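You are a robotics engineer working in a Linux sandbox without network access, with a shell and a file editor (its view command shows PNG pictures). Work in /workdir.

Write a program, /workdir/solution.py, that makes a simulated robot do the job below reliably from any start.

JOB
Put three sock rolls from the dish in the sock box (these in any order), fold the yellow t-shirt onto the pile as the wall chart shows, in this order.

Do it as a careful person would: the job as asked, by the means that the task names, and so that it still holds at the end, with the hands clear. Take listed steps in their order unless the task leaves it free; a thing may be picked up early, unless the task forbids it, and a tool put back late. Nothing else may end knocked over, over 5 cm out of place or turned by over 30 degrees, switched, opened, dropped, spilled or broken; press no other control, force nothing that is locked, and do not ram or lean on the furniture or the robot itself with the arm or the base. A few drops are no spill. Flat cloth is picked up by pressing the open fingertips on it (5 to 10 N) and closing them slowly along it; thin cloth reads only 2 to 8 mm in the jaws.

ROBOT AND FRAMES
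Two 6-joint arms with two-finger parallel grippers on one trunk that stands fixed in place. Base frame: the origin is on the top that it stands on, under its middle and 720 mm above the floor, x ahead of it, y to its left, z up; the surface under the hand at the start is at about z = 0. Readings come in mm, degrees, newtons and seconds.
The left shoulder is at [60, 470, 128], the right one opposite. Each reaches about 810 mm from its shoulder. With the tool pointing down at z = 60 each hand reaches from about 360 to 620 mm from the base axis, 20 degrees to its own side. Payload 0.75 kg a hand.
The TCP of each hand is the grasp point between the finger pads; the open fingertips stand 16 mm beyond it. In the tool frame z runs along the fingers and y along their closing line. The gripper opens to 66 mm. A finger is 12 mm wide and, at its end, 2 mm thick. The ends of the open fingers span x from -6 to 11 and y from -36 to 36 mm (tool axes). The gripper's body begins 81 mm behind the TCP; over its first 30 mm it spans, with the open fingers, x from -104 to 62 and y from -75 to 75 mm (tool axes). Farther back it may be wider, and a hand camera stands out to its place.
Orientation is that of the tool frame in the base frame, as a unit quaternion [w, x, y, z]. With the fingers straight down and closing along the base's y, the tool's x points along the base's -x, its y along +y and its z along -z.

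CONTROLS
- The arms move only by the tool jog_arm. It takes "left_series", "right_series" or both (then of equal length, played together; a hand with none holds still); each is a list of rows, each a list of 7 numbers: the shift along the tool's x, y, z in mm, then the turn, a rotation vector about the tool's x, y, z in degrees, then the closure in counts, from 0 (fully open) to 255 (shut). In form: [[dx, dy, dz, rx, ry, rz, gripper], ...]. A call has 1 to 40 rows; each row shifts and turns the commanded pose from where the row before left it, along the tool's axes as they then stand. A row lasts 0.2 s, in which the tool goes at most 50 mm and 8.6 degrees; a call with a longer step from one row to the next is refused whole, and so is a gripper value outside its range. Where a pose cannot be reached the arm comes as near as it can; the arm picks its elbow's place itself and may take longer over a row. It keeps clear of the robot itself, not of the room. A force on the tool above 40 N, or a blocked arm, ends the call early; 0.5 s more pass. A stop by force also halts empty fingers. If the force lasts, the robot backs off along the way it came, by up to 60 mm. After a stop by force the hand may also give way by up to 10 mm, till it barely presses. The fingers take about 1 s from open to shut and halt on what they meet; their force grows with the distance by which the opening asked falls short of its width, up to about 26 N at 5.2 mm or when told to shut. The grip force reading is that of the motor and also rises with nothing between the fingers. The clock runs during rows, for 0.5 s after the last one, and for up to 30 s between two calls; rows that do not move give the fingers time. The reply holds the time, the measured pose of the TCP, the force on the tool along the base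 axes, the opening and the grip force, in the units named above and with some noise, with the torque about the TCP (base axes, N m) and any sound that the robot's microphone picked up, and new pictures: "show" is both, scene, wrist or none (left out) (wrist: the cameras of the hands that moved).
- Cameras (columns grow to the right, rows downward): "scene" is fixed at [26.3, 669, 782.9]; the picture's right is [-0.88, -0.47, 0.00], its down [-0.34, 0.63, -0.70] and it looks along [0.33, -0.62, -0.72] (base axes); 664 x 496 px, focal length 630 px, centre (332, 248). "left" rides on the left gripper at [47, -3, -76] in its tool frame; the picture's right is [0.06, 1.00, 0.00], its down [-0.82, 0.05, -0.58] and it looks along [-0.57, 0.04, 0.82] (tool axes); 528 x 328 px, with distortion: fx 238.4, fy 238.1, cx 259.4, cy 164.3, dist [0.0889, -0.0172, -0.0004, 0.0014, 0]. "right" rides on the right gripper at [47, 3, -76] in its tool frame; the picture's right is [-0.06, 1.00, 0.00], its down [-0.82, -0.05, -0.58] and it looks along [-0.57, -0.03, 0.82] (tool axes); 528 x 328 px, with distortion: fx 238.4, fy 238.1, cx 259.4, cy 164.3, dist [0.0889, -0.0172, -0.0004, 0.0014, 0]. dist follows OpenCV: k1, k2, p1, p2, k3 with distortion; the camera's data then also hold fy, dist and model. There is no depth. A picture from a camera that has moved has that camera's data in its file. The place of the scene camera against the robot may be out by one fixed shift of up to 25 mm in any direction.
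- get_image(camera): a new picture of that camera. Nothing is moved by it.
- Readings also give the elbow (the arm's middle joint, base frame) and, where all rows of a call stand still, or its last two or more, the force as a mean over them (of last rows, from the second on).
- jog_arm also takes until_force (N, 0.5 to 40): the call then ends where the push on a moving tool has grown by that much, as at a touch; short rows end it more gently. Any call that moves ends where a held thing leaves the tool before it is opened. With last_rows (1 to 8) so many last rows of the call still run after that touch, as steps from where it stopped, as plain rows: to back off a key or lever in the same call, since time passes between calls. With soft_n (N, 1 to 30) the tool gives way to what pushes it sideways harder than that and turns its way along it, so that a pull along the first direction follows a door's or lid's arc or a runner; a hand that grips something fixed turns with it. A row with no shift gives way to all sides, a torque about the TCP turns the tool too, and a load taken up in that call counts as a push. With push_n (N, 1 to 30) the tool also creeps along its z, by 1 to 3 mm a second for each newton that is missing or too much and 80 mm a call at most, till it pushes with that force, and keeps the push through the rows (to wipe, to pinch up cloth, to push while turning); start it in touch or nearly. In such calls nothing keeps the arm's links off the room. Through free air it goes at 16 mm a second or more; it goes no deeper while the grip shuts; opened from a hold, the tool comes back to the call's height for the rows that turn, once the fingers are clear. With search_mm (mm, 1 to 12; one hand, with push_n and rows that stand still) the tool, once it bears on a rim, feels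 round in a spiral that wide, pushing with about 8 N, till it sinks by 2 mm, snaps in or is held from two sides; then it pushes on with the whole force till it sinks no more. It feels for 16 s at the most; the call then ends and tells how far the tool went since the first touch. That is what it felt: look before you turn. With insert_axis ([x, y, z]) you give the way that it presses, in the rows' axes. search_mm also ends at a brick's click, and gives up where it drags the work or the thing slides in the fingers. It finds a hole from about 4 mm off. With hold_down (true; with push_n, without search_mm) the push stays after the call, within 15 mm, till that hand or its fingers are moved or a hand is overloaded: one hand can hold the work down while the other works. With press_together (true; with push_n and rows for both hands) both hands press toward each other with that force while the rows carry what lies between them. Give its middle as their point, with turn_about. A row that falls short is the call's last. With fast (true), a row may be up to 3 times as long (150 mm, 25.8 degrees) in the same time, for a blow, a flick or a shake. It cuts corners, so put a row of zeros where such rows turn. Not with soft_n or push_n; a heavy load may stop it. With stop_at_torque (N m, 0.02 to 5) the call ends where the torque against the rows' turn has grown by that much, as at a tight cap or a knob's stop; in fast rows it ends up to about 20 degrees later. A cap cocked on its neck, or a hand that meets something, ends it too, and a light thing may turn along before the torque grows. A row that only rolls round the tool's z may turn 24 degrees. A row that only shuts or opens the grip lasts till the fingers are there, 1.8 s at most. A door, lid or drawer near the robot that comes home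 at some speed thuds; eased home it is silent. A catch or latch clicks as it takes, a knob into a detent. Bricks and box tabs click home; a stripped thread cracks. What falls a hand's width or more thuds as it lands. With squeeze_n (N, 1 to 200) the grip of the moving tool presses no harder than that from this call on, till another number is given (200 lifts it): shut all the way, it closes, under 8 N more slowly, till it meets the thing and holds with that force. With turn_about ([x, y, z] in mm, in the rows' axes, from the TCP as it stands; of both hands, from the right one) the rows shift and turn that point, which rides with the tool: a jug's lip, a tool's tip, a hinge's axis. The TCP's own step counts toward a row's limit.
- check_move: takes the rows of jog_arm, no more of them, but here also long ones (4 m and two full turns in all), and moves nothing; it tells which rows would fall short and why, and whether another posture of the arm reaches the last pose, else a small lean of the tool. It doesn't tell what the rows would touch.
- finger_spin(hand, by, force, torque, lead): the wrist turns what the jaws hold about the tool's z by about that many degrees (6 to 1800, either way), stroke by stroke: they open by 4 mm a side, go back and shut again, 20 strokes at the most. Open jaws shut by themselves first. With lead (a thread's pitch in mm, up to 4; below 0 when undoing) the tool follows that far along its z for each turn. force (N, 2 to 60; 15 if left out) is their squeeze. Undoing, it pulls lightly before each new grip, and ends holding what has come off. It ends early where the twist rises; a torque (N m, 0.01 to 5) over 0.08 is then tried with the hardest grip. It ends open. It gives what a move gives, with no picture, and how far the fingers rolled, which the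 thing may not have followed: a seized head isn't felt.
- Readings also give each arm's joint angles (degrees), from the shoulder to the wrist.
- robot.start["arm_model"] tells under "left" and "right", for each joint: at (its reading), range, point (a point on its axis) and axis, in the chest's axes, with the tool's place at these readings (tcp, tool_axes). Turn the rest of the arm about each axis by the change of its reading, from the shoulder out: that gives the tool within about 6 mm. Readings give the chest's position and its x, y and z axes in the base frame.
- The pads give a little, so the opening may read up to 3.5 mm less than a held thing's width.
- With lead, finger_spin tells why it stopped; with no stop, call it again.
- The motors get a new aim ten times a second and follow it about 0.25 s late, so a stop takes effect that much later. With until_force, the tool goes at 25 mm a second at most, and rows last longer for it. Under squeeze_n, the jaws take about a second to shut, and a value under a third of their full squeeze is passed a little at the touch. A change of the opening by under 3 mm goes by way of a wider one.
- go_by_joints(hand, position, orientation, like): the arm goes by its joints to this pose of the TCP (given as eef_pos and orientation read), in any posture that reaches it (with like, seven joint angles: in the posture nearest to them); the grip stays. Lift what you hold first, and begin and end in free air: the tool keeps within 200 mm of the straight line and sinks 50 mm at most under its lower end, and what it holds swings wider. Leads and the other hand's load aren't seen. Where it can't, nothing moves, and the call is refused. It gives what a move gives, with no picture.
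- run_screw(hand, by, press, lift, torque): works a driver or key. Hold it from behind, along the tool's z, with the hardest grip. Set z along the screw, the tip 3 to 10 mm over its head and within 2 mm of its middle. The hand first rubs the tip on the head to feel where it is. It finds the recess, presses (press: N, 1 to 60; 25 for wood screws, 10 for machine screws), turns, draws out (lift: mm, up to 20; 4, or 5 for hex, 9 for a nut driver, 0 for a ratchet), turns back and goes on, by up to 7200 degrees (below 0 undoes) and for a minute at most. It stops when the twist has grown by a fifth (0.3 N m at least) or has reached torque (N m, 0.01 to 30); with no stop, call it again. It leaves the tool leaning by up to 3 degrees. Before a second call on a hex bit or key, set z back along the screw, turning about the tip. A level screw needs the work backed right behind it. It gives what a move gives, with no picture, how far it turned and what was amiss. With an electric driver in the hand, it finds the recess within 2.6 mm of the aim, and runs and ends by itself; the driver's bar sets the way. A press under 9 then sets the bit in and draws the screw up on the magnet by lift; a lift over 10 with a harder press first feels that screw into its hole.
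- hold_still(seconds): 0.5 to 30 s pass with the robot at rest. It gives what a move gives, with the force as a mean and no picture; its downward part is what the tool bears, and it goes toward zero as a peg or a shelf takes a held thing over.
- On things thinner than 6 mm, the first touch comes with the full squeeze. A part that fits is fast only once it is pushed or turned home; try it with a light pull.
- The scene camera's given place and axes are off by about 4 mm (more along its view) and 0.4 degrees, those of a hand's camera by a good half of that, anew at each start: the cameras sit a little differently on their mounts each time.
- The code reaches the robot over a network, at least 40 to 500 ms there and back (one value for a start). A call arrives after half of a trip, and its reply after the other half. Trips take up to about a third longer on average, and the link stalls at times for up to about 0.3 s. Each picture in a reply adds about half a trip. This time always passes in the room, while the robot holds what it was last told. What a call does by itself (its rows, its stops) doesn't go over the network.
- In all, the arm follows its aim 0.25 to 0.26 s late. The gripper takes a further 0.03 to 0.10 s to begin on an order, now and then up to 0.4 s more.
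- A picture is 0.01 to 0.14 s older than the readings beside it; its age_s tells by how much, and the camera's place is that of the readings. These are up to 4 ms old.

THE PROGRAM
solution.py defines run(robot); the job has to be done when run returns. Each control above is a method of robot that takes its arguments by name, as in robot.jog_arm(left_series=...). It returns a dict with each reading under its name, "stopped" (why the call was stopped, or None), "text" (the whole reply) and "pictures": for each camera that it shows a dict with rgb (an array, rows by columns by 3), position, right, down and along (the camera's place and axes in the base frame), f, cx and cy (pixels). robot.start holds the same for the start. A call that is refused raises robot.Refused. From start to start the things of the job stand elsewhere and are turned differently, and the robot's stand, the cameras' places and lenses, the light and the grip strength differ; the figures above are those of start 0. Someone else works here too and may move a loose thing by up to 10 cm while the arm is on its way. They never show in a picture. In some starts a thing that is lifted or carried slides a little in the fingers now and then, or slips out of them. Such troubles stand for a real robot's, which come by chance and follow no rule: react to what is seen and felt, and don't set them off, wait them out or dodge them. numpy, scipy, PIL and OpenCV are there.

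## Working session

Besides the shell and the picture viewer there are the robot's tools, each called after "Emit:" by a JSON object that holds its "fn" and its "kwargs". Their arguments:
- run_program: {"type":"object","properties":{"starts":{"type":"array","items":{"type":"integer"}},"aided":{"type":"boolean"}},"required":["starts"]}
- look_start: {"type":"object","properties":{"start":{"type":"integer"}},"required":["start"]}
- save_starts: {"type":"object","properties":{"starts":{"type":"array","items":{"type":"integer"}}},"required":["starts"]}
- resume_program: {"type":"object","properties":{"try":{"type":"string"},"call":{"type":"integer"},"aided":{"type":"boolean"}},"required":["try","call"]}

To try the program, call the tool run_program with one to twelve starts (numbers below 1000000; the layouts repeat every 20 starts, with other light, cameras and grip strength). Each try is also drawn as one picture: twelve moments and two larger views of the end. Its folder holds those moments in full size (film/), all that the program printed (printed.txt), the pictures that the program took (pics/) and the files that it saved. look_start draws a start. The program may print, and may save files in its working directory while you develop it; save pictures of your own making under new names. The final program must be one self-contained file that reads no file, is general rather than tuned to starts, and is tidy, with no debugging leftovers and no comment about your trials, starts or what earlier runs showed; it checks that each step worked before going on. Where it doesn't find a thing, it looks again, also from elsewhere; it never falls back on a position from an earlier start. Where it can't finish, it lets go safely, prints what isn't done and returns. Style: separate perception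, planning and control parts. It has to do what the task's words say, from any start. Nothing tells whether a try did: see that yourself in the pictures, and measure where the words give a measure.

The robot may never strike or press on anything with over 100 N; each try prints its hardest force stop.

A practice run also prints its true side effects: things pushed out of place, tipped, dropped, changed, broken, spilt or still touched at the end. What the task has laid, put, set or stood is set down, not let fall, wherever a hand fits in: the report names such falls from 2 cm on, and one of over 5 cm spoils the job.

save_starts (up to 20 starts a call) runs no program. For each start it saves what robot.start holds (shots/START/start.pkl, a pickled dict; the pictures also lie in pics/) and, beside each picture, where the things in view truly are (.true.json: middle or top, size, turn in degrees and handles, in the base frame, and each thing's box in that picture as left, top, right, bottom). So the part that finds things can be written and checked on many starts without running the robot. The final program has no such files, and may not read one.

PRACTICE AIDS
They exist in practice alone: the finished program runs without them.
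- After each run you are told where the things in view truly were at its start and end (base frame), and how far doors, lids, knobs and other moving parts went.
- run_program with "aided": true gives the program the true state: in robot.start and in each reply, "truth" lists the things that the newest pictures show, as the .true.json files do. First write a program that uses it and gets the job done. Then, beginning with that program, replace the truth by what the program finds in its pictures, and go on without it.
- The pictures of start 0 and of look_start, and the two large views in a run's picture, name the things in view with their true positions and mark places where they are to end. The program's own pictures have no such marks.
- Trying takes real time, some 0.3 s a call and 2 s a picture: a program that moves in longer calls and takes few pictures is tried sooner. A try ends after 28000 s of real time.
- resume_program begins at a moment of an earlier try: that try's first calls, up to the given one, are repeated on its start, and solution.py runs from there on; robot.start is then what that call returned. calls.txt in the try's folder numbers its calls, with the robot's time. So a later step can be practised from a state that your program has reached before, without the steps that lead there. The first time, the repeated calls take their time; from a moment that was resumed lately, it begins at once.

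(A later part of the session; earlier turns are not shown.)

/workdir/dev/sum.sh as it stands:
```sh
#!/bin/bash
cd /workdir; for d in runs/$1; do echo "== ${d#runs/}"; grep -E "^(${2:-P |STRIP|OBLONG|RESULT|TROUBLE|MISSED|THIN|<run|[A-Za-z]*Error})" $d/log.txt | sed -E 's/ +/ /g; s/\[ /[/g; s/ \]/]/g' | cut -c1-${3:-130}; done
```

Emit:
{"fn": "run_program", "kwargs": {"starts": [96,97,98,99,100,101,102,103,104,105,106,107], "aided": true}}

```text
start 96: the program ran to its end; ended at 1435 s after 619 calls; force stops 1, the hardest at 45 N; side effects: none; picture: runs/019_start96/film.png
truly, at the start (base frame, mm): sock roll middle [443.0, 257.0, 22.0], turned -87.0 degrees; sock box top [279.0, 288.0, 4.0], turned -79.0 degrees; sock roll middle [448.0, 329.0, 22.0], turned -94.0 degrees; sock roll middle [452.0, 401.0, 22.0], turned -101.0 degrees; small yellow t-shirt middle [288.0, -51.0, 32.0], its own corners (two of the hem, then the upper outer ends) [[209.0, -55.0, 1.0], [281.0, -47.0, 1.0], [337.0, -149.0, 1.0], [233.0, 26.0, 1.0]], the middle of its top edge [372.0, -73.0, 5.0], 21% lying open; folded pink t-shirt middle [387.0, -443.0, 31.0], turned -80.0 degrees; folded blue t-shirt middle [400.0, -442.0, 10.0], turned -82.0 degrees; sock box middle [279.0, 288.0, 28.0], turned -79.0 degrees; dish middle [448.0, 329.0, 8.0], turned -94.0 degrees
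truly, at the end (base frame, mm): sock roll middle [443.0, 257.0, 22.0], turned -87.0 degrees; sock box top [271.0, 294.0, 4.0], turned -81.0 degrees; sock roll middle [448.0, 329.0, 22.0], turned -94.0 degrees; sock roll middle [452.0, 401.0, 22.0], turned -101.0 degrees; small yellow t-shirt middle [358.0, -90.0, 8.0], its own corners (two of the hem, then the upper outer ends) [[572.0, -78.0, 27.0], [577.0, -157.0, 18.0], [282.0, -116.0, 19.0], [276.0, -14.0, 24.0]], the middle of its top edge [159.0, -88.0, 3.0], 53% lying open; sock box middle [271.0, 294.0, 28.0], turned -81.0 degrees; folded pink t-shirt middle [387.0, -443.0, 31.0], turned -80.0 degrees; folded blue t-shirt middle [400.0, -442.0, 10.0], turned -82.0 degrees; dish middle [448.0, 329.0, 8.0], turned -94.0 degrees

start 97: the program ran to its end; ended at 1244 s after 621 calls; force stops 0; side effects: none; picture: runs/019_start97/film.png
truly, at the start (base frame, mm): sock roll middle [446.0, 257.0, 22.0], turned -89.0 degrees; sock box top [273.0, 311.0, 4.0], turned -99.0 degrees; sock roll middle [453.0, 329.0, 22.0], turned -96.0 degrees; sock roll middle [461.0, 400.0, 22.0], turned -103.0 degrees; small yellow t-shirt middle [282.0, -69.0, 32.0], its own corners (two of the hem, then the upper outer ends) [[361.0, -65.0, 1.0], [289.0, -73.0, 1.0], [233.0, 29.0, 1.0], [337.0, -146.0, 1.0]], the middle of its top edge [198.0, -47.0, 5.0], 20% lying open; folded pink t-shirt middle [410.0, -452.0, 31.0], turned -105.0 degrees; folded blue t-shirt middle [417.0, -463.0, 10.0], turned -108.0 degrees; sock box middle [273.0, 311.0, 28.0], turned -99.0 degrees; dish middle [453.0, 329.0, 8.0], turned -96.0 degrees
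truly, at the end (base frame, mm): sock roll middle [446.0, 257.0, 22.0], turned -89.0 degrees; sock box top [271.0, 324.0, 4.0], turned -97.0 degrees; sock roll middle [453.0, 329.0, 22.0], turned -96.0 degrees; sock roll middle [461.0, 400.0, 22.0], turned -103.0 degrees; small yellow t-shirt middle [416.0, -442.0, 57.0], its own corners (two of the hem, then the upper outer ends) [[546.0, -458.0, 48.0], [475.0, -469.0, 48.0], [357.0, -462.0, 54.0], [393.0, -381.0, 47.0]], the middle of its top edge [495.0, -483.0, 69.0], 25% lying open; folded pink t-shirt middle [410.0, -452.0, 31.0], turned -105.0 degrees; folded blue t-shirt middle [417.0, -463.0, 10.0], turned -108.0 degrees

start 98: the program ran to its end; ended at 1196 s after 616 calls; force stops 0; side effects: none; picture: runs/019_start98/film.png
truly, at the start (base frame, mm): sock roll middle [431.0, 331.0, 22.0], turned -95.0 degrees; sock box top [274.0, 325.0, 4.0], turned -86.0 degrees; sock roll middle [425.0, 259.0, 22.0], turned -88.0 degrees; sock roll middle [437.0, 403.0, 22.0], turned -102.0 degrees; small yellow t-shirt middle [288.0, -51.0, 32.0], its own corners (two of the hem, then the upper outer ends) [[209.0, -55.0, 1.0], [281.0, -47.0, 1.0], [337.0, -149.0, 1.0], [233.0, 26.0, 1.0]], the middle of its top edge [372.0, -73.0, 5.0], 21% lying open; folded pink t-shirt middle [440.0, -449.0, 31.0], turned -94.0 degrees; folded blue t-shirt middle [449.0, -461.0, 10.0], turned -96.0 degrees; dish middle [431.0, 331.0, 8.0], turned -95.0 degrees; sock box middle [274.0, 325.0, 28.0], turned -86.0 degrees
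truly, at the end (base frame, mm): sock roll middle [431.0, 331.0, 22.0], turned -95.0 degrees; sock box top [274.0, 325.0, 4.0], turned -86.0 degrees; sock roll middle [425.0, 259.0, 22.0], turned -88.0 degrees; sock roll middle [437.0, 403.0, 22.0], turned -102.0 degrees; small yellow t-shirt middle [419.0, -39.0, 8.0], its own corners (two of the hem, then the upper outer ends) [[378.0, 127.0, 2.0], [543.0, 88.0, 19.0], [553.0, -217.0, 13.0], [211.0, 17.0, 2.0]], the middle of its top edge [342.0, -195.0, 2.0], 73% lying open; folded pink t-shirt middle [440.0, -449.0, 31.0], turned -94.0 degrees; dish middle [431.0, 331.0, 8.0], turned -95.0 degrees; folded blue t-shirt middle [449.0, -461.0, 10.0], turned -96.0 degrees; sock box middle [274.0, 325.0, 28.0], turned -86.0 degrees

start 99: the program ran to its end; ended at 1165 s after 583 calls; force stops 1, the hardest at 47 N; side effects: none; picture: runs/019_start99/film.png
truly, at the start (base frame, mm): sock roll middle [448.0, 328.0, 22.0], turned -84.0 degrees; sock box top [275.0, 291.0, 4.0], turned -99.0 degrees; sock roll middle [455.0, 256.0, 22.0], turned -77.0 degrees; sock roll middle [441.0, 400.0, 22.0], turned -91.0 degrees; small yellow t-shirt middle [282.0, -69.0, 32.0], its own corners (two of the hem, then the upper outer ends) [[361.0, -65.0, 1.0], [289.0, -73.0, 1.0], [233.0, 29.0, 1.0], [337.0, -146.0, 1.0]], the middle of its top edge [198.0, -47.0, 5.0], 20% lying open; folded pink t-shirt middle [405.0, -439.0, 31.0], turned -71.0 degrees; folded blue t-shirt middle [419.0, -440.0, 10.0], turned -74.0 degrees; sock box middle [275.0, 291.0, 28.0], turned -99.0 degrees; dish middle [448.0, 328.0, 8.0], turned -84.0 degrees
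truly, at the end (base frame, mm): sock roll middle [448.0, 328.0, 22.0], turned -84.0 degrees; sock box top [257.0, 293.0, 4.0], turned -106.0 degrees; sock roll middle [455.0, 256.0, 22.0], turned -77.0 degrees; sock roll middle [441.0, 400.0, 22.0], turned -91.0 degrees; small yellow t-shirt middle [431.0, -91.0, 8.0], its own corners (two of the hem, then the upper outer ends) [[249.0, 85.0, 3.0], [255.0, -179.0, 1.0], [447.0, -248.0, 9.0], [546.0, 87.0, 6.0]], the middle of its top edge [533.0, -170.0, 28.0], 67% lying open; dish middle [448.0, 328.0, 8.0], turned -84.0 degrees; folded pink t-shirt middle [405.0, -439.0, 31.0], turned -71.0 degrees; folded blue t-shirt middle [419.0, -440.0, 10.0], turned -74.0 degrees; sock box middle [257.0, 293.0, 28.0], turned -106.0 degrees

start 100: the program ran to its end; ended at 1203 s after 541 calls; force stops 1, the hardest at 40 N; side effects: none; picture: runs/019_start100/film.png
truly, at the start (base frame, mm): sock roll middle [462.0, 398.0, 22.0], turned -106.0 degrees; sock box top [284.0, 294.0, 4.0], turned -88.0 degrees; sock roll middle [439.0, 255.0, 22.0], turned -92.0 degrees; sock roll middle [451.0, 327.0, 22.0], turned -99.0 degrees; small yellow t-shirt middle [288.0, -51.0, 32.0], its own corners (two of the hem, then the upper outer ends) [[209.0, -55.0, 1.0], [281.0, -47.0, 1.0], [337.0, -149.0, 1.0], [233.0, 26.0, 1.0]], the middle of its top edge [372.0, -73.0, 5.0], 21% lying open; folded pink t-shirt middle [382.0, -460.0, 31.0], turned -102.0 degrees; folded blue t-shirt middle [389.0, -473.0, 10.0], turned -105.0 degrees; sock box middle [284.0, 294.0, 28.0], turned -88.0 degrees; dish middle [451.0, 327.0, 8.0], turned -99.0 degrees
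truly, at the end (base frame, mm): sock roll middle [462.0, 398.0, 22.0], turned -106.0 degrees; sock box top [259.0, 295.0, 4.0], turned -94.0 degrees; sock roll middle [439.0, 255.0, 22.0], turned -92.0 degrees; sock roll middle [451.0, 327.0, 22.0], turned -99.0 degrees; small yellow t-shirt middle [440.0, -24.0, 7.0], its own corners (two of the hem, then the upper outer ends) [[557.0, -270.0, 2.0], [459.0, 6.0, 2.0], [465.0, 118.0, 1.0], [263.0, -176.0, 1.0]], the middle of its top edge [297.0, 83.0, 2.0], 67% lying open; folded pink t-shirt middle [382.0, -460.0, 31.0], turned -102.0 degrees; dish middle [451.0, 327.0, 8.0], turned -99.0 degrees; folded blue t-shirt middle [389.0, -473.0, 10.0], turned -105.0 degrees; sock box middle [259.0, 295.0, 28.0], turned -94.0 degrees

start 101: the program ran to its end; ended at 990 s after 511 calls; force stops 1, the hardest at 48 N; side effects: none; picture: runs/019_start101/film.png
truly, at the start (base frame, mm): sock roll middle [456.0, 254.0, 22.0], turned -73.0 degrees; sock box top [271.0, 333.0, 4.0], turned -93.0 degrees; sock roll middle [432.0, 396.0, 22.0], turned -87.0 degrees; sock roll middle [444.0, 325.0, 22.0], turned -80.0 degrees; small yellow t-shirt middle [288.0, -51.0, 32.0], its own corners (two of the hem, then the upper outer ends) [[209.0, -55.0, 1.0], [281.0, -47.0, 1.0], [337.0, -149.0, 1.0], [233.0, 26.0, 1.0]], the middle of its top edge [372.0, -73.0, 5.0], 21% lying open; folded pink t-shirt middle [399.0, -445.0, 31.0], turned -72.0 degrees; folded blue t-shirt middle [412.0, -445.0, 10.0], turned -75.0 degrees; sock box middle [271.0, 333.0, 28.0], turned -93.0 degrees; dish middle [444.0, 325.0, 8.0], turned -80.0 degrees
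truly, at the end (base frame, mm): sock roll middle [456.0, 254.0, 22.0], turned -73.0 degrees; sock box top [271.0, 333.0, 4.0], turned -93.0 degrees; sock roll middle [432.0, 396.0, 22.0], turned -87.0 degrees; sock roll middle [444.0, 325.0, 22.0], turned -80.0 degrees; small yellow t-shirt middle [405.0, -97.0, 7.0], its own corners (two of the hem, then the upper outer ends) [[389.0, -332.0, 2.0], [554.0, -222.0, 7.0], [559.0, 64.0, 24.0], [177.0, -129.0, 1.0]], the middle of its top edge [319.0, 75.0, 3.0], 80% lying open

start 102: the program ran to its end; ended at 597 s after 303 calls; force stops 0; side effects: none; picture: runs/019_start102/film.png
truly, at the start (base frame, mm): sock roll middle [430.0, 243.0, 22.0], turned -92.0 degrees; sock box top [285.0, 340.0, 4.0], turned -90.0 degrees; sock roll middle [442.0, 314.0, 22.0], turned -99.0 degrees; sock roll middle [454.0, 385.0, 22.0], turned -106.0 degrees; small yellow t-shirt middle [282.0, -69.0, 32.0], its own corners (two of the hem, then the upper outer ends) [[361.0, -65.0, 1.0], [289.0, -73.0, 1.0], [233.0, 29.0, 1.0], [337.0, -146.0, 1.0]], the middle of its top edge [198.0, -47.0, 5.0], 20% lying open; folded pink t-shirt middle [282.0, -434.0, 31.0], turned -93.0 degrees; folded blue t-shirt middle [287.0, -448.0, 10.0], turned -97.0 degrees; sock box middle [285.0, 340.0, 28.0], turned -90.0 degrees; dish middle [442.0, 314.0, 8.0], turned -99.0 degrees
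truly, at the end (base frame, mm): sock roll middle [430.0, 243.0, 22.0], turned -92.0 degrees; sock roll middle [442.0, 314.0, 22.0], turned -99.0 degrees; sock roll middle [454.0, 385.0, 22.0], turned -106.0 degrees; small yellow t-shirt middle [204.0, -77.0, 14.0], its own corners (two of the hem, then the upper outer ends) [[102.0, -124.0, 18.0], [100.0, -34.0, 20.0], [222.0, -68.0, 5.0], [243.0, -115.0, 10.0]], the middle of its top edge [99.0, -80.0, 17.0], 28% lying open; folded pink t-shirt middle [282.0, -434.0, 31.0], turned -93.0 degrees; folded blue t-shirt middle [287.0, -448.0, 10.0], turned -97.0 degrees; sock box middle [285.0, 340.0, 28.0], turned -90.0 degrees

start 103: the program ran to its end; ended at 1057 s after 465 calls; force stops 1, the hardest at 46 N; side effects: none; picture: runs/019_start103/film.png
truly, at the start (base frame, mm): sock roll middle [466.0, 246.0, 22.0], turned -82.0 degrees; sock box top [277.0, 336.0, 4.0], turned -96.0 degrees; sock roll middle [463.0, 390.0, 22.0], turned -96.0 degrees; sock roll middle [464.0, 318.0, 22.0], turned -89.0 degrees; small yellow t-shirt middle [288.0, -51.0, 32.0], its own corners (two of the hem, then the upper outer ends) [[209.0, -55.0, 1.0], [281.0, -47.0, 1.0], [337.0, -149.0, 1.0], [233.0, 26.0, 1.0]], the middle of its top edge [372.0, -73.0, 5.0], 21% lying open; folded pink t-shirt middle [420.0, -439.0, 31.0], turned -95.0 degrees; folded blue t-shirt middle [430.0, -453.0, 10.0], turned -98.0 degrees; sock box middle [277.0, 336.0, 28.0], turned -96.0 degrees; dish middle [464.0, 318.0, 8.0], turned -89.0 degrees
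truly, at the end (base frame, mm): sock roll middle [466.0, 246.0, 22.0], turned -82.0 degrees; sock box top [277.0, 336.0, 4.0], turned -96.0 degrees; sock roll middle [463.0, 390.0, 22.0], turned -96.0 degrees; sock roll middle [464.0, 318.0, 22.0], turned -89.0 degrees; small yellow t-shirt middle [195.0, -71.0, 16.0], its own corners (two of the hem, then the upper outer ends) [[119.0, -121.0, 7.0], [94.0, -26.0, 16.0], [201.0, -36.0, 7.0], [228.0, -110.0, 33.0]], the middle of its top edge [103.0, -98.0, 18.0], 26% lying open; sock box middle [277.0, 336.0, 28.0], turned -96.0 degrees; folded pink t-shirt middle [420.0, -439.0, 31.0], turned -95.0 degrees; folded blue t-shirt middle [430.0, -453.0, 10.0], turned -98.0 degrees

start 104: the program ran to its end; ended at 1156 s after 569 calls; force stops 1, the hardest at 47 N; side effects: none; picture: runs/019_start104/film.png
truly, at the start (base frame, mm): sock roll middle [455.0, 398.0, 22.0], turned -90.0 degrees; sock box top [272.0, 305.0, 4.0], turned -75.0 degrees; sock roll middle [464.0, 327.0, 22.0], turned -83.0 degrees; sock roll middle [473.0, 256.0, 22.0], turned -76.0 degrees; small yellow t-shirt middle [288.0, -51.0, 32.0], its own corners (two of the hem, then the upper outer ends) [[209.0, -55.0, 1.0], [281.0, -47.0, 1.0], [337.0, -149.0, 1.0], [233.0, 26.0, 1.0]], the middle of its top edge [372.0, -73.0, 5.0], 21% lying open; folded pink t-shirt middle [357.0, -435.0, 31.0], turned -104.0 degrees; folded blue t-shirt middle [365.0, -447.0, 10.0], turned -107.0 degrees; sock box middle [272.0, 305.0, 28.0], turned -75.0 degrees; dish middle [464.0, 327.0, 8.0], turned -83.0 degrees
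truly, at the end (base frame, mm): sock box top [267.0, 307.0, 4.0], turned -77.0 degrees; sock roll middle [473.0, 256.0, 22.0], turned -76.0 degrees; small yellow t-shirt middle [208.0, -69.0, 14.0], its own corners (two of the hem, then the upper outer ends) [[98.0, -122.0, 16.0], [92.0, -70.0, 9.0], [211.0, -1.0, 32.0], [264.0, -75.0, 5.0]], the middle of its top edge [108.0, -76.0, 19.0], 28% lying open; sock box middle [267.0, 307.0, 28.0], turned -77.0 degrees; folded pink t-shirt middle [357.0, -435.0, 31.0], turned -104.0 degrees; folded blue t-shirt middle [365.0, -447.0, 10.0], turned -107.0 degrees

start 105: the program ran to its end; ended at 962 s after 466 calls; force stops 1, the hardest at 53 N; side effects: none; picture: runs/019_start105/film.png
truly, at the start (base frame, mm): sock roll middle [448.0, 243.0, 22.0], turned -82.0 degrees; sock box top [274.0, 333.0, 4.0], turned -86.0 degrees; sock roll middle [447.0, 315.0, 22.0], turned -89.0 degrees; sock roll middle [446.0, 387.0, 22.0], turned -96.0 degrees; small yellow t-shirt middle [282.0, -69.0, 32.0], its own corners (two of the hem, then the upper outer ends) [[361.0, -65.0, 1.0], [289.0, -73.0, 1.0], [233.0, 29.0, 1.0], [337.0, -146.0, 1.0]], the middle of its top edge [198.0, -47.0, 5.0], 20% lying open; folded pink t-shirt middle [374.0, -440.0, 31.0], turned -91.0 degrees; folded blue t-shirt middle [384.0, -450.0, 10.0], turned -94.0 degrees; sock box middle [274.0, 333.0, 28.0], turned -86.0 degrees; dish middle [447.0, 315.0, 8.0], turned -89.0 degrees
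truly, at the end (base frame, mm): sock roll middle [448.0, 243.0, 22.0], turned -82.0 degrees; sock box top [274.0, 333.0, 4.0], turned -86.0 degrees; sock roll middle [447.0, 315.0, 22.0], turned -89.0 degrees; sock roll middle [446.0, 387.0, 22.0], turned -96.0 degrees; small yellow t-shirt middle [356.0, -41.0, 9.0], its own corners (two of the hem, then the upper outer ends) [[563.0, -60.0, 21.0], [577.0, -85.0, 16.0], [265.0, -70.0, 19.0], [284.0, 30.0, 35.0]], the middle of its top edge [158.0, -32.0, 2.0], 47% lying open; sock box middle [274.0, 333.0, 28.0], turned -86.0 degrees; folded pink t-shirt middle [374.0, -440.0, 31.0], turned -91.0 degrees; folded blue t-shirt middle [384.0, -450.0, 10.0], turned -94.0 degrees; dish middle [447.0, 315.0, 8.0], turned -89.0 degrees

start 106: the program ran to its end; ended at 918 s after 470 calls; force stops 1, the hardest at 47 N; side effects: none; picture: runs/019_start106/film.png
truly, at the start (base frame, mm): sock roll middle [442.0, 262.0, 22.0], turned -93.0 degrees; sock box top [285.0, 340.0, 4.0], turned -90.0 degrees; sock roll middle [454.0, 333.0, 22.0], turned -100.0 degrees; sock roll middle [467.0, 404.0, 22.0], turned -107.0 degrees; small yellow t-shirt middle [288.0, -51.0, 32.0], its own corners (two of the hem, then the upper outer ends) [[209.0, -55.0, 1.0], [281.0, -47.0, 1.0], [337.0, -149.0, 1.0], [233.0, 26.0, 1.0]], the middle of its top edge [372.0, -73.0, 5.0], 21% lying open; folded pink t-shirt middle [431.0, -452.0, 31.0], turned -83.0 degrees; folded blue t-shirt middle [444.0, -454.0, 10.0], turned -85.0 degrees; sock box middle [285.0, 340.0, 28.0], turned -90.0 degrees; dish middle [454.0, 333.0, 8.0], turned -100.0 degrees
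truly, at the end (base frame, mm): sock roll middle [442.0, 262.0, 22.0], turned -93.0 degrees; sock roll middle [454.0, 333.0, 22.0], turned -100.0 degrees; sock roll middle [467.0, 404.0, 22.0], turned -107.0 degrees; small yellow t-shirt middle [188.0, -71.0, 13.0], its own corners (two of the hem, then the upper outer ends) [[89.0, -151.0, 27.0], [98.0, -25.0, 13.0], [182.0, -39.0, 8.0], [218.0, -72.0, 9.0]], the middle of its top edge [82.0, -91.0, 10.0], 28% lying open; sock box middle [285.0, 340.0, 28.0], turned -90.0 degrees

start 107: the program ran to its end; ended at 978 s after 512 calls; force stops 0; side effects: none; picture: runs/019_start107/film.png
truly, at the start (base frame, mm): sock roll middle [454.0, 394.0, 22.0], turned -107.0 degrees; sock box top [270.0, 338.0, 4.0], turned -93.0 degrees; sock roll middle [430.0, 252.0, 22.0], turned -93.0 degrees; sock roll middle [442.0, 323.0, 22.0], turned -100.0 degrees; small yellow t-shirt middle [282.0, -69.0, 32.0], its own corners (two of the hem, then the upper outer ends) [[361.0, -65.0, 1.0], [289.0, -73.0, 1.0], [233.0, 29.0, 1.0], [337.0, -146.0, 1.0]], the middle of its top edge [198.0, -47.0, 5.0], 20% lying open; folded pink t-shirt middle [382.0, -448.0, 31.0], turned -102.0 degrees; folded blue t-shirt middle [390.0, -461.0, 10.0], turned -105.0 degrees; sock box middle [270.0, 338.0, 28.0], turned -93.0 degrees; dish middle [442.0, 323.0, 8.0], turned -100.0 degrees
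truly, at the end (base frame, mm): sock roll middle [454.0, 394.0, 22.0], turned -107.0 degrees; sock box top [269.0, 342.0, 4.0], turned -93.0 degrees; sock roll middle [430.0, 252.0, 22.0], turned -93.0 degrees; sock roll middle [442.0, 323.0, 22.0], turned -100.0 degrees; small yellow t-shirt middle [224.0, -73.0, 15.0], its own corners (two of the hem, then the upper outer ends) [[112.0, -93.0, 16.0], [123.0, -42.0, 15.0], [233.0, -27.0, 22.0], [256.0, -108.0, 8.0]], the middle of its top edge [136.0, -74.0, 10.0], 26% lying open; sock box middle [269.0, 342.0, 28.0], turned -93.0 degrees; folded pink t-shirt middle [382.0, -448.0, 31.0], turned -102.0 degrees; folded blue t-shirt middle [390.0, -461.0, 10.0], turned -105.0 degrees
```

```bash
cd /workdir && dev/sum.sh '019*' 'P |STRIP|PACKET|RESULT|TROUBLE|MISSED|SNAG|SCOOP|[A-Za-z]*Error' 110
```

```text
== 019_start100
P 0 roll=85 fd=18 sa=320 dip=10 rise=0.8 fa=10 4
STRIP [429.5 173.1 10.4]
TROUBLE stopped in row 6 (right hand): the force on the tool passed its limit at 40 N (the readings are from a
P 1 roll=110 fd=26 sa=300 dip=10 rise=0.5 fa=10 4
TROUBLE the hold has slipped
TROUBLE the hold has slipped
TROUBLE the hold has slipped
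TROUBLE the shirt would not spread
P 2 roll=65 fd=18 sa=320 dip=4 rise=0.5 fa=22 4
TROUBLE the shirt would not spread
== 019_start101
P 0 roll=110 fd=18 sa=320 dip=4 rise=0.8 fa=22 4
STRIP [421.7 171.5 12.]
TROUBLE stopped in row 8 (right hand): the force on the tool passed its limit at 48 N (the readings are from a
P 1 roll=65 fd=26 sa=300 dip=4 rise=0.5 fa=22 4
TROUBLE the shirt would not spread
P 2 roll=85 fd=18 sa=320 dip=4 rise=0.8 fa=22 4
TROUBLE there is no room to take hold of the shirt
TROUBLE there is no room to take hold of the shirt
TROUBLE there is no room to take hold of the shirt
TROUBLE there is no room to take hold of the shirt
TROUBLE there is no room to take hold of the shirt
TROUBLE there is no room to take hold of the shirt
TROUBLE the shirt would not spread
== 019_start102
P 0 roll=65 fd=26 sa=320 dip=4 rise=0.5 fa=22 10
STRIP [433.2 173.9 11.2]
TROUBLE out of reach
P 1 roll=85 fd=18 sa=300 dip=10 rise=0.5 fa=22 10
TROUBLE there is no room to take hold of the shirt
TROUBLE there is no room to take hold of the shirt
TROUBLE there is no room to take hold of the shirt
TROUBLE there is no room to take hold of the shirt
TROUBLE there is no room to take hold of the shirt
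TROUBLE there is no room to take hold of the shirt
TROUBLE there is no room to take hold of the shirt
TROUBLE the shirt would not spread
P 2 roll=110 fd=26 sa=320 dip=4 rise=0.5 fa=10 10
STRIP [427.1 179.9 11.6]
TROUBLE out of reach
== 019_start103
P 0 roll=85 fd=26 sa=320 dip=10 rise=0.5 fa=10 10
STRIP [426.4 174.8 8.8]
TROUBLE stopped in row 7 (right hand): the force on the tool passed its limit at 46 N (the readings are from a
P 1 roll=110 fd=18 sa=300 dip=4 rise=0.8 fa=10 10
TROUBLE the shirt would not spread
P 2 roll=65 fd=26 sa=320 dip=10 rise=0.8 fa=22 10
STRIP [425.4 180.7 14.1]
TROUBLE out of reach
== 019_start104
P 0 roll=110 fd=18 sa=300 dip=10 rise=0.8 fa=10 10
STRIP [429.4 172.5 12.]
TROUBLE stopped in row 7 (right hand): the force on the tool passed its limit at 47 N (the readings are from a
P 1 roll=65 fd=26 sa=320 dip=10 rise=0.5 fa=10 10
TROUBLE the hold has slipped
TROUBLE the shirt would not spread
P 2 roll=85 fd=18 sa=300 dip=4 rise=0.5 fa=22 10
STRIP [428.2 166.2 20.8]
TROUBLE out of reach
== 019_start105
P 0 roll=65 fd=18 sa=300 dip=4 rise=0.8 fa=22 10
STRIP [432.6 177.8 11.3]
MISSED ['right']
TROUBLE out of reach
P 1 roll=85 fd=26 sa=320 dip=10 rise=0.8 fa=10 10
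TROUBLE the hold has slipped
TROUBLE the hold has slipped
TROUBLE the shirt would not spread
P 2 roll=110 fd=18 sa=300 dip=10 rise=0.8 fa=10 10
STRIP [430.5 156.4 10.2]
TROUBLE stopped in row 7 (right hand): the force on the tool passed its limit at 53 N (the readings are from a
== 019_start106
P 0 roll=85 fd=26 sa=300 dip=10 rise=0.8 fa=10 10
STRIP [435.2 173.7 10.1]
TROUBLE stopped in row 7 (right hand): the force on the tool passed its limit at 47 N (the readings are from a
P 1 roll=110 fd=18 sa=320 dip=4 rise=0.5 fa=10 10
TROUBLE the shirt would not spread
P 2 roll=65 fd=26 sa=300 dip=10 rise=0.5 fa=10 10
STRIP [420.8 188.8 10.9]
TROUBLE out of reach
== 019_start107
P 0 roll=110 fd=26 sa=300 dip=4 rise=0.8 fa=22 10
STRIP [422.1 176.4 12.]
TROUBLE out of reach
P 1 roll=65 fd=18 sa=320 dip=4 rise=0.8 fa=22 10
TROUBLE the hold has slipped
TROUBLE the shirt would not spread
P 2 roll=85 fd=26 sa=300 dip=4 rise=0.8 fa=22 10
TROUBLE the hold has slipped
STRIP [428. 164.7 10.1]
MISSED ['left', 'right']
TROUBLE out of reach
== 019_start96
P 0 roll=65 fd=18 sa=300 dip=10 rise=0.8 fa=22 4
TROUBLE the hold has slipped
TROUBLE the hold has slipped
TROUBLE the shirt would not spread
P 1 roll=85 fd=26 sa=320 dip=10 rise=0.5 fa=22 4
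STRIP [423.8 188.4 10.2]
TROUBLE out of reach
P 2 roll=110 fd=18 sa=300 dip=10 rise=0.5 fa=22 4
STRIP [428.4 177.2 7.5]
TROUBLE stopped in row 8 (left hand): the force on the tool passed its limit at 45 N (the readings are from af
== 019_start97
P 0 roll=85 fd=18 sa=300 dip=4 rise=0.8 fa=10 4
MISSED ['right']
STRIP [430.7 170.9 10.]
PACKET 0 [208.6 182.3 3.5 95.4 37.6 27.5 3.1 4.]
PACKET 0 [210.6 182.8 3.7 96.5 32. 25.1 3.3 2.]
P 1 roll=110 fd=26 sa=320 dip=4 rise=0.8 fa=22 4
MISSED ['left']
MISSED ['left']
MISSED ['left']
TROUBLE the cloth could not be pinched
TROUBLE the shirt would not spread
P 2 roll=65 fd=18 sa=300 dip=10 rise=0.8 fa=22 4
STRIP [428.2 178.8 15.8]
PACKET 0 [223.9 184.5 6.4 84.5 50.6 22.5 1.4 -10.]
SCOOP 3.5
SCOOP 6.5
PACKET 42.0 [203. 189.9 40.6 88.8 45.9 32.2 1.1 -20.]
RESULT [28.5 7. -2.]
TROUBLE the cloth could not be pinched
== 019_start98
P 0 roll=110 fd=26 sa=300 dip=4 rise=0.8 fa=22 4
STRIP [428.7 175.9 7.]
PACKET 0 [207.5 165.1 10. 88.5 61.4 26.4 1.2 -24.]
PACKET 0 [213.8 161.3 8.7 87.2 67.3 26.2 0.6 -24.]
P 1 roll=65 fd=18 sa=320 dip=10 rise=0.8 fa=10 4
MISSED ['right']
STRIP [428. 176.2 14.4]
TROUBLE out of reach
P 2 roll=85 fd=26 sa=300 dip=4 rise=0.5 fa=22 4
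SNAG
TROUBLE the hold has slipped
TROUBLE the shirt would not spread
== 019_start99
P 0 roll=65 fd=26 sa=300 dip=10 rise=0.8 fa=22 4
STRIP [425.1 176.3 10.8]
TROUBLE out of reach
P 1 roll=85 fd=18 sa=320 dip=10 rise=0.5 fa=22 4
MISSED ['left']
STRIP [416.5 197.4 11.]
TROUBLE stopped in row 7 (right hand): the force on the tool passed its limit at 47 N (the readings are from a
P 2 roll=110 fd=26 sa=300 dip=10 rise=0.8 fa=22 4
TROUBLE the hold has slipped
TROUBLE the hold has slipped
TROUBLE the shirt would not spread
```

```bash
cd /workdir && for s in 100 103 102 99; do echo == $s; grep -avE " img|snap|truth" runs/019_start$s/log.txt | grep -a -m1 -A16 "^STRIP" | sed -E "s/ real[0-9]+//; s/ +/ /g" | cut -c1-220; done; sed -n 73,83p dev/x6.py
```

```text
== 100
STRIP [429.5 173.1 10.4]
149 take.approach r34 t290.8 | l [183 -12 68] e[ 1 6 -2] F[-1 6 0] w63.6 | r [ 183 -156 66] e[ 3 0 -4] F[0 0 4] w65.4
pinch left moved [-2. -0. 0.] [166. -18. 0.] [-90. 28. 10.]
pinch right moved [-2. -0. 0.] [ 164. -156. 0.] [90. 21. -8.]
152 take.pinch r7 t293.8 stopped in row 6 (right hand): the force on the tool passed its limit | l [181 -18 7] e[ 1 4 11] F[-1 2 0] w44.3 | r [ 180 -157 7] e[ 4 -1 11] F[-1 -3 5] w43.9
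TROUBLE stopped in row 6 (right hand): the force on the tool passed its limit at 40 N (the readings are from after the stop); the commanded pose is now the measured one
153 recover.let_go r6 t296.3 | l [182 -18 79] e[1 1 2] F[ 1 0 -4] w21.7 | r [ 180 -157 80] e[0 0 3] F[ 0 0 -5] w22.2
P 1 roll=110 fd=26 sa=300 dip=10 rise=0.5 fa=10 4
154 spread.look r35 t304.1 | l [210 236 623] e[ 3 10 3] F[ 0 -1 -6] w65.5 | r [ 209 -233 624] e[ 3 -7 3] F[ -3 -1 -10] w65.9
hem None 75364.0
158 take.approach r31 t312.3 | l [191 -15 136] e[0 2 6] F[-2 7 -1] w65.5 | r [567 -21 133] e[ 0 -3 3] F[-11 -10 -3] w65.9
pinch left moved [-0. -0. 0.] [191. -16.9 0. ] [-74.9 20. 0. ]
pinch right moved [-0. 0. 0.] [567. -18.5 0. ] [41.7 27. 0. ]
161 take.pinch r9 t315.7 | l [192 -22 6] e[ 1 -4 10] F[0 1 5] w39.9 | r [569 -16 6] e[ 2 1 10] F[3 3 5] w40.3
162 pinch.press r3 t317.1 | l [192 -23 5] e[ 1 -5 15] F[ 0 4 11] w39.9 | r [570 -14 5] e[ 3 2 15] F[3 3 9] w40.1
163 take.pinch r10 t319.8 | l [187 -26 5] e[12 -4 15] F[ 5 4 10] w3.8 | r [575 -18 5] e[-3 10 15] F[-6 -2 9] w4.4
164 lay_by_tips.take r2 t321.0 | l [180 -22 16] e[4 0 2] F[ 2 0 -4] w2.9 | r [572 -23 17] e[-6 5 3] F[ 8 10 -1] w3.6
== 103
STRIP [426.4 174.8 8.8]
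144 take.approach r34 t301.1 | l [181 24 67] e[ 1 2 -3] F[-2 6 -1] w64.7 | r [ 173 -117 67] e[ 1 -1 -3] F[1 1 3] w64.7
pinch left moved [-2. -0. 0.] [164. 21.7 0. ] [-89.5 27. 10. ]
pinch right moved [-6. -0.1 0. ] [ 152. -116.4 0. ] [ 90.5 22. -10. ]
147 take.pinch r8 t304.6 stopped in row 7 (right hand): the force on the tool passed its limit | l [176 19 8] e[-1 -1 12] F[0 3 0] w43.7 | r [ 169 -117 7] e[ 3 -2 11] F[-2 -3 5] w44.3
TROUBLE stopped in row 7 (right hand): the force on the tool passed its limit at 46 N (the readings are from after the stop); the commanded pose is now the measured one
148 recover.let_go r6 t307.2 | l [178 20 79] e[2 1 1] F[-1 0 -4] w22.1 | r [ 167 -119 80] e[-2 -2 2] F[-1 0 -4] w21.6
P 1 roll=110 fd=18 sa=300 dip=4 rise=0.8 fa=10 10
149 spread.look r36 t315.3 | l [211 229 624] e[5 3 3] F[ -4 -1 -11] w65.9 | r [ 210 -231 623] e[ 3 -6 3] F[ -4 0 -12] w64.7
hem None 74972.0
153 take.approach r31 t324.1 | l [191 31 134] e[0 2 4] F[-1 6 -1] w65.9 | r [541 27 129] e[-3 -3 -1] F[-10 -12 -5] w64.7
pinch left moved [-0. -0. 0.] [191.4 28.3 0. ] [-73.4 20. 0. ]
pinch right moved [-0. 0. 0.] [544.6 29.6 0. ] [45.9 31. 0. ]
156 take.pinch r8 t327.8 | l [193 24 7] e[ 2 -3 11] F[ 1 -1 11] w39.9 | r [550 34 9] e[ 2 3 13] F[ 7 6 10] w40.1
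157 take.pinch r10 t330.6 | l [185 20 7] e[ 8 -2 11] F[ 4 1 10] w2.7 | r [554 30 9] e[-5 9 13] F[-4 -1 9] w3.6
158 lay_by_tips.take r1 t331.8 | l [180 24 15] e[4 1 1] F[ 2 0 -5] w2.5 | r [553 24 22] e[-5 3 8] F[-7 -5 -3] w2.7
159 lay_by_tips.hang_and_lay r18 t336.3 | l [370 121 489] e[ 3 0 -1] F[-7 0 -9] w2.5 | r [ 365 -253 489] e[-2 -2 -1] F[-6 4 -7] w2.3
== 102
STRIP [433.2 173.9 11.2]
117 take.approach r29 t225.2 | l [529 -17 69] e[-3 1 -1] F[-9 9 -1] w63.9 | r [ 526 -134 70] e[ 0 -3 0] F[-11 -6 -1] w63.9
pinch left moved [1.8 0.1 0. ] [548. -17.3 0. ] [-86.9 38. 0. ]
pinch right moved [-2. -0.1 0. ] [ 538.1 -130.5 0. ] [93.1 28. 4. ]
120 take.pinch r8 t228.8 | l [537 -20 8] e[ 1 -2 12] F[1 0 7] w43.7 | r [ 529 -128 7] e[ 5 1 11] F[3 0 9] w43.9
121 pinch.press r3 t230.3 | l [538 -21 8] e[ 1 -2 16] F[-2 3 8] w43.7 | r [ 529 -128 7] e[ 5 1 11] F[ 3 0 10] w43.7
122 pinch.press r3 t231.7 | l [538 -22 8] e[ 2 -3 19] F[-8 8 11] w43.9 | r [ 529 -128 7] e[ 5 1 11] F[ 2 -1 11] w43.7
123 take.pinch r10 t234.6 | l [527 -23 8] e[ 8 -4 19] F[11 -8 12] w5.4 | r [ 516 -126 8] e[10 4 12] F[11 5 12] w1.9
124 fold_in_half.take r2 t236.3 | l [519 -18 17] e[0 2 3] F[-2 1 -2] w2.6 | r [ 509 -128 14] e[2 2 0] F[ 4 2 -3] w1.9
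GRIP [2.6, 1.9]
125 fold_in_half r8 t238.8 | l [315 -20 64] e[-1 1 -1] F[ 5 -7 -1] w2.4 | r [ 325 -139 64] e[ 4 -3 -1] F[ 5 5 -1] w1.9
127 fold_in_half r6 t241.5 | l [144 -24 43] e[23 2 11] F[0 0 1] w2.4 | r [ 133 -143 29] e[ 5 -3 -3] F[0 1 2] w1.9
TROUBLE out of reach
128 recover r4 t243.2 | l [144 -21 36] e[ 0 3 -4] F[-1 7 0] w2.2 | r [ 132 -145 25] e[-1 -2 -5] F[-2 -5 -1] w1.9
129 recover.let_go r7 t245.5 | l [144 -21 103] e[ 0 3 -7] F[ 1 0 -4] w21.4 | r [ 133 -147 92] e[ 0 -4 -8] F[-1 -2 -4] w21.9
P 1 roll=85 fd=18 sa=300 dip=10 rise=0.5 fa=22 10
130 spread.look r34 t253.2 | l [208 223 619] e[ 1 -3 -1] F[ 0 -1 -7] w64.4 | r [ 208 -222 617] e[ 1 4 -4] F[ -3 1 -10] w64.3
== 99
STRIP [425.1 176.3 10.8]
118 take.approach r28 t196.8 | l [523 1 67] e[-2 3 -3] F[-13 9 0] w63.7 | r [531 -97 74] e[ 1 -2 4] F[-13 -7 -1] w65.9
pinch left moved [9.9 0.2 0. ] [547.9 -0.7 0. ] [-88.6 41. -4. ]
pinch right moved [6. 0.1 0. ] [550.1 -94.8 0. ] [91.4 28. 10. ]
121 take.pinch r7 t199.2 | l [538 -4 7] e[ 4 -1 11] F[1 0 6] w44.5 | r [540 -94 6] e[ 5 -1 10] F[3 0 7] w43.2
122 pinch.press r3 t200.4 | l [540 -5 7] e[ 5 -2 15] F[ 4 -2 10] w44.5 | r [541 -94 6] e[ 5 -1 14] F[ 3 -2 14] w42.6
123 take.pinch r10 t203.0 | l [526 -5 7] e[ 8 -2 16] F[12 -8 12] w3.2 | r [528 -93 5] e[10 1 13] F[14 5 13] w3.5
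124 fold_in_half.take r2 t204.0 | l [520 -1 14] e[3 3 0] F[10 -8 -3] w2.9 | r [519 -94 13] e[ 1 0 -1] F[ 0 -1 -3] w3.2
GRIP [2.9, 3.2]
125 fold_in_half r8 t206.3 | l [317 1 62] e[ 0 1 -3] F[ 6 -8 -2] w2.9 | r [ 323 -100 63] e[ 4 -3 -2] F[4 6 0] w3.2
127 fold_in_half r6 t208.4 | l [133 -1 37] e[15 -1 5] F[ 0 -1 3] w2.9 | r [124 -99 32] e[ 5 -2 0] F[1 2 2] w3.5
TROUBLE out of reach
128 recover r4 t209.8 | l [132 4 33] e[-1 5 -4] F[-1 5 0] w2.9 | r [ 123 -102 28] e[-1 -3 -4] F[-2 -4 0] w3.5
129 recover.let_go r7 t211.9 | l [135 6 100] e[ 2 6 -7] F[ 0 2 -4] w22.4 | r [ 124 -102 94] e[ 0 -3 -8] F[ 0 0 -5] w21.4
P 1 roll=85 fd=18 sa=320 dip=10 rise=0.5 fa=22 4
130 spread.look r34 t219.4 | l [201 228 622] e[-6 2 2] F[ -3 0 -12] w65.6 | r [ 209 -222 616] e[ 2 4 -4] F[ -5 0 -11] w64.0
hem None 37992.0
def collar_over(job,F,Ls):
    rig=job.rig; H=job.hands; out={h:side_of(F,h) for h in H}; d=P['d']
    def plan(h):
        e=job.cloth.exit(F.point(Ls-45),out[h]); return Pinch(job.cloth.exit(e-20*out[h],F.along),F.along,d,d+10,28)
    job.take(H,plan); u=length(H[0].tip-H[1].tip)/2+2; pitch={h:h.attitude[1] for h in H}; log('GRIP',[h.width for h in H],round(u))
    start=(H[0].aim.tip+H[1].aim.tip)/2; v=Ls-2*P['L']-15+8+d+10; c=sum(F.local(job.cloth.exit(F.point(30),out[h]))[1] for h in H)/2; m=rig.motion(H)
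    for k,p in enumerate(arc(start,F.point(v,c,40),P['rise'],10)):
        m.line({h:h.arm.pose(p+u*out[h],heading(-out[h]),pitch[h],h.side*np.sign(F.along[0])*3*max(0,k-4)) for h in H},step=35)
        if k==5: m.run(); snap('half'); m=rig.motion(H)
    m.run(); snap('half')
    rig.withdraw({h:-F.along for h in H},30,d+8); job.look(); return find_oblong(job.cloth,F.yaw+180)[0]
```

```bash
cd /workdir && for s in 84 86 88 90; do echo == $s; grep -avE " img|snap|truth" runs/018_start$s/log.txt | grep -a -m1 -A14 "^STRIP" | sed -E "s/ real[0-9]+//; s/ +/ /g" | cut -c1-200; done; grep -n "def pinch" -A22 tmp/src_v3/40_control.py
```

```text
== 84
STRIP [559.7 -54.8 0. ] -176.3 [[15, -84, 87], [100, -98, 97], [200, -96, 93], [300, -97, 96], [380, -83, 93]]
160 take.approach r33 t284.6 | l [151 -17 70] e[0 2 0] F[0 7 1] w65.3 | r [ 155 -157 67] e[ 0 -3 -3] F[0 1 3] w63.7
pinch left moved [-2. -0.1 0. ] [139.9 -20.4 0. ] [-86.3 28. 0. ]
pinch right moved [-1.9 -0.1 0. ] [ 144.2 -154.8 0. ] [93.7 27. 0. ]
163 take.pinch r8 t287.4 | l [150 -23 7] e[ 1 -2 11] F[-1 2 12] w37.8 | r [ 158 -148 5] e[5 5 9] F[ 0 -2 19] w37.8
164 take.pinch r3 t288.7 | l [150 -23 6] e[ 1 -2 10] F[-1 3 13] w37.8 | r [ 158 -148 5] e[5 4 7] F[ 0 -2 21] w37.9
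165 take.pinch r3 t289.9 | l [150 -23 6] e[ 1 -2 10] F[-1 3 14] w37.8 | r [ 158 -149 5] e[5 4 4] F[ 0 2 14] w38.4
166 take.pinch r9 t292.4 | l [161 -22 6] e[-3 -2 10] F[-4 5 11] w5.4 | r [ 169 -149 6] e[1 2 5] F[-4 -4 14] w3.0
167 collar_over.take r1 t293.8 | l [163 -17 11] e[-1 4 -3] F[ 0 0 -4] w2.9 | r [ 169 -151 11] e[ 1 0 -3] F[-1 -1 -5] w2.9
GRIP [2.9, 2.9] 69
168 fold.collar_over r12 t296.9 | l [408 10 184] e[-2 7 -1] F[-8 7 -4] w2.9 | r [ 417 -137 179] e[-2 -1 -6] F[-7 -2 -4] w3.0
170 fold.collar_over r8 t299.5 | l [542 16 41] e[1 3 1] F[-6 4 1] w2.9 | r [ 549 -124 41] e[-1 1 1] F[-13 -5 -1] w3.0
172 collar_over.withdraw r9 t302.3 | l [592 18 104] e[ 4 2 -6] F[ 0 -1 -3] w30.2 | r [ 601 -122 109] e[ 4 0 -1] F[ 3 2 -2] w30.2
173 collar_over.look r26 t308.2 | l [210 227 624] e[3 1 4] F[ 0 -1 -6] w64.2 | r [ 205 -224 620] e[-2 2 0] F[ 2 -1 -4] w65.6
OBLONG [480.9 -58.7] [ 3.7 220.3 198.7 6.3 -16.1]
== 86
STRIP [539.8 -61. 0. ] -177.0 [[15, -68, 78], [100, -85, 82], [200, -76, 85], [300, -93, 84], [380, -105, 82]]
164 take.approach r32 t323.5 | l [156 9 66] e[ 2 4 -4] F[-1 7 0] w65.0 | r [ 153 -147 66] e[ 2 -3 -4] F[0 0 4] w64.5
pinch left moved [-2. -0.1 0. ] [143.9 4.5 0. ] [-87. 28. 0.]
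pinch right moved [-0.1 -0. 0. ] [ 142. -144.2 0. ] [93. 26. 0.]
167 take.pinch r8 t327.1 | l [153 -1 7] e[ 1 -3 11] F[ 0 0 14] w37.7 | r [ 155 -136 5] e[6 6 9] F[ 0 -3 20] w37.7
168 take.pinch r3 t328.5 | l [153 -1 7] e[ 1 -3 11] F[-1 1 17] w37.7 | r [ 155 -136 5] e[6 5 7] F[-1 -2 21] w37.7
169 take.pinch r3 t329.9 | l [153 -1 7] e[ 1 -3 9] F[-1 2 17] w37.7 | r [ 155 -136 5] e[5 5 4] F[ 0 0 17] w38.2
170 take.pinch r9 t332.6 | l [165 0 7] e[-2 -3 10] F[-3 4 13] w3.4 | r [ 166 -138 6] e[1 3 5] F[-5 -3 15] w3.6
171 collar_over.take r1 t334.1 | l [166 7 10] e[-1 3 -4] F[-1 0 -4] w0.0 | r [ 166 -142 13] e[ 1 -1 -1] F[ 0 0 -2] w3.4
MISSED ['left']
172 collar_over.take r8 t336.5 | l [154 8 66] e[ 1 3 -4] F[ 0 2 -4] w65.5 | r [ 166 -141 13] e[ 2 -1 -1] F[ 0 1 -3] w3.4
pinch left moved [-2. -0.1 0. ] [141.9 4.4 0. ] [-87. 28. 0.]
174 take.pinch r7 t339.3 | l [154 0 7] e[ 2 -3 11] F[ 0 0 14] w46.0 | r [ 167 -141 14] e[2 0 0] F[ 1 1 -2] w3.4
175 take.pinch r11 t342.3 | l [169 0 7] e[-1 -3 11] F[-4 6 15] w4.4 | r [ 167 -141 14] e[2 0 0] F[ 1 2 -2] w3.4
176 collar_over.take r1 t344.1 | l [169 5 10] e[-1 2 -4] F[ 0 2 -4] w2.1 | r [ 167 -141 15] e[2 0 1] F[ 2 2 -2] w3.4
== 88
STRIP [125.9 -22.1 0. ] 1.6 [[15, -81, 84], [100, -91, 90], [200, -92, 91], [300, -86, 84], [380, -84, 76]]
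128 take.approach r29 t244.3 | l [542 46 72] e[-1 0 2] F[-10 9 -1] w65.5 | r [531 -78 69] e[ 0 -2 -1] F[-9 -6 0] w65.3
pinch left moved [5.9 0.2 0. ] [558. 45.5 0. ] [-88.4 28. 0. ]
pinch right moved [4. 0.1 0. ] [544.1 -75.1 0. ] [91.6 28. 0. ]
131 take.pinch r8 t247.9 | l [552 42 8] e[ 2 -3 12] F[ 3 -2 7] w37.9 | r [538 -71 6] e[ 3 2 10] F[ 0 -1 9] w38.2
132 take.pinch r3 t249.4 | l [553 41 8] e[ 3 -4 15] F[ 6 -2 12] w37.9 | r [538 -71 6] e[ 3 2 10] F[-6 -4 8] w38.2
133 take.pinch r3 t250.9 | l [553 41 8] e[ 3 -4 15] F[ 7 -3 13] w37.9 | r [538 -71 6] e[ 3 2 13] F[-1 -2 10] w38.2
134 take.pinch r9 t253.6 | l [541 39 7] e[ 6 -5 15] F[11 -8 12] w0.2 | r [527 -71 6] e[ 8 3 13] F[10 6 13] w0.0
135 collar_over.take r2 t255.0 | l [534 46 13] e[-1 1 -1] F[ 0 0 -4] w0.0 | r [522 -77 13] e[ 2 -3 -1] F[ 4 2 -4] w0.0
MISSED ['left', 'right']
136 collar_over.take r8 t257.4 | l [550 48 71] e[1 3 1] F[12 -9 0] w65.8 | r [537 -79 68] e[ 2 -4 -2] F[-1 0 2] w66.0
pinch left moved [6.1 0.2 0. ] [564.1 45.7 0. ] [-88.4 30. 0. ]
pinch right moved [8. 0.2 0. ] [552.1 -74.8 0. ] [91.6 28. 0. ]
139 take.pinch r8 t261.1 | l [556 42 8] e[ 4 -1 12] F[ 8 -4 12] w46.8 | r [545 -73 7] e[ 5 0 11] F[-4 -3 8] w46.8
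140 take.pinch r3 t262.5 | l [556 42 8] e[ 4 -1 12] F[ 8 -4 12] w46.8 | r [545 -72 7] e[ 5 0 13] F[ 0 -1 10] w46.8
== 90
STRIP [153.5 -15.5 0. ] 0.0 [[15, -78, 80], [100, -93, 87], [200, -75, 75], [300, -87, 91], [380, -95, 83]]
123 take.approach r30 t241.8 | l [535 54 70] e[-3 2 0] F[-11 9 -2] w65.8 | r [527 -94 70] e[ 1 -2 0] F[-8 -4 0] w63.7
pinch left moved [2. 0. 0.] [554. 52. 0.] [-90. 28. 0.]
pinch right moved [0. 0. 0.] [540. -92. 0.] [90. 28. 0.]
126 take.pinch r8 t245.4 | l [543 47 10] e[ 1 -4 14] F[1 0 8] w48.1 | r [530 -88 9] e[ 4 2 13] F[ 3 1 10] w47.6
127 take.pinch r3 t246.9 | l [544 46 10] e[ 2 -5 17] F[ 2 -1 10] w48.4 | r [530 -88 9] e[ 4 2 13] F[ 2 0 12] w47.6
128 take.pinch r11 t250.0 | l [530 45 9] e[ 7 -6 16] F[11 -7 13] w5.2 | r [515 -87 9] e[ 8 3 13] F[10 6 12] w5.7
129 collar_over.take r1 t251.6 | l [522 51 18] e[-1 0 4] F[ 4 -3 -2] w2.1 | r [509 -91 16] e[ 3 -1 2] F[ 6 4 -3] w3.4
GRIP [2.1, 3.4] 73
130 fold.collar_over r12 t255.0 | l [277 54 178] e[ 0 -3 -1] F[ 4 -7 3] w2.1 | r [278 -90 176] e[ 2 0 -2] F[4 7 1] w3.4
132 fold.collar_over r8 t258.1 | l [152 57 42] e[ 1 -1 2] F[ 0 -2 3] w2.1 | r [154 -89 38] e[ 3 0 -2] F[0 3 2] w3.4
134 collar_over.withdraw r10 t261.9 | l [ 92 60 108] e[ 1 2 -2] F[ 1 0 -4] w30.4 | r [ 94 -91 105] e[ 3 -3 -5] F[ 0 2 -4] w29.9
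135 collar_over.look r36 t270.5 | l [206 226 622] e[-1 1 2] F[-4 0 -8] w66.0 | r [ 207 -223 620] e[0 2 0] F[-3 0 -6] w63.4
OBLONG [221. -6.3] [170.5 209.3 200.3 8.9 -23.2]
139 spin.approach r40 t281.1 | l [205 227 623] e[-1 1 2] F[-2 0 -4] w66.0 | r [224 -8 72] e[ 3 -2 -3] F[-2 -9 -1] w63.4
218:    def pinch(self, poses, gap, shifts):
219-        """Press the open fingertips on the cloth and shut them along it, moving on by the shifts."""
220-        drift = {hand: np.clip(at_height(hand.tip - hand.aim.tip), -6, 6) for hand in poses}
221-
222-        def lowered(z):
223-            return {hand: Pose(at_height(pose.tip, z) - 0.7 * drift[hand], pose.axes)
224-                    for hand, pose in poses.items()}
225-
226-        self.motion(poses).line(lowered(32), gap=gap, rows=2).line(lowered(-4), step=12).rest().run()
227-        for _ in range(4):
228-            lacking = {hand: PRESS - hand.force[2] for hand in poses}
229-            deeper = {hand: hand.shifted(-UP * np.clip(force, force / 4, 6.0))
230-                      for hand, force in lacking.items() if not -6 < force < 2.5}
231-            if not deeper:
232-                break
233-            self.motion(deeper).line(deeper, touching=True).rest().run()
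234-        shut = {hand: hand.shifted(shifts[hand]) for hand in poses}
235-        self.motion(poses).line(shut, gap=0.0, rows=int(gap / 5), touching=True).rest().run(squeeze_n=200)
236-
237-    def scoop(self, edges, camera, depth):
238-        """Grip all layers at edges, each a point and its inward direction, with a finger under them."""
239-        tilt, gap, drift = 28, 30 + depth, dict.fromkeys(edges, np.zeros(3))
240-        half_out, half_up = direction(tilt)[:2] * gap / 2
```

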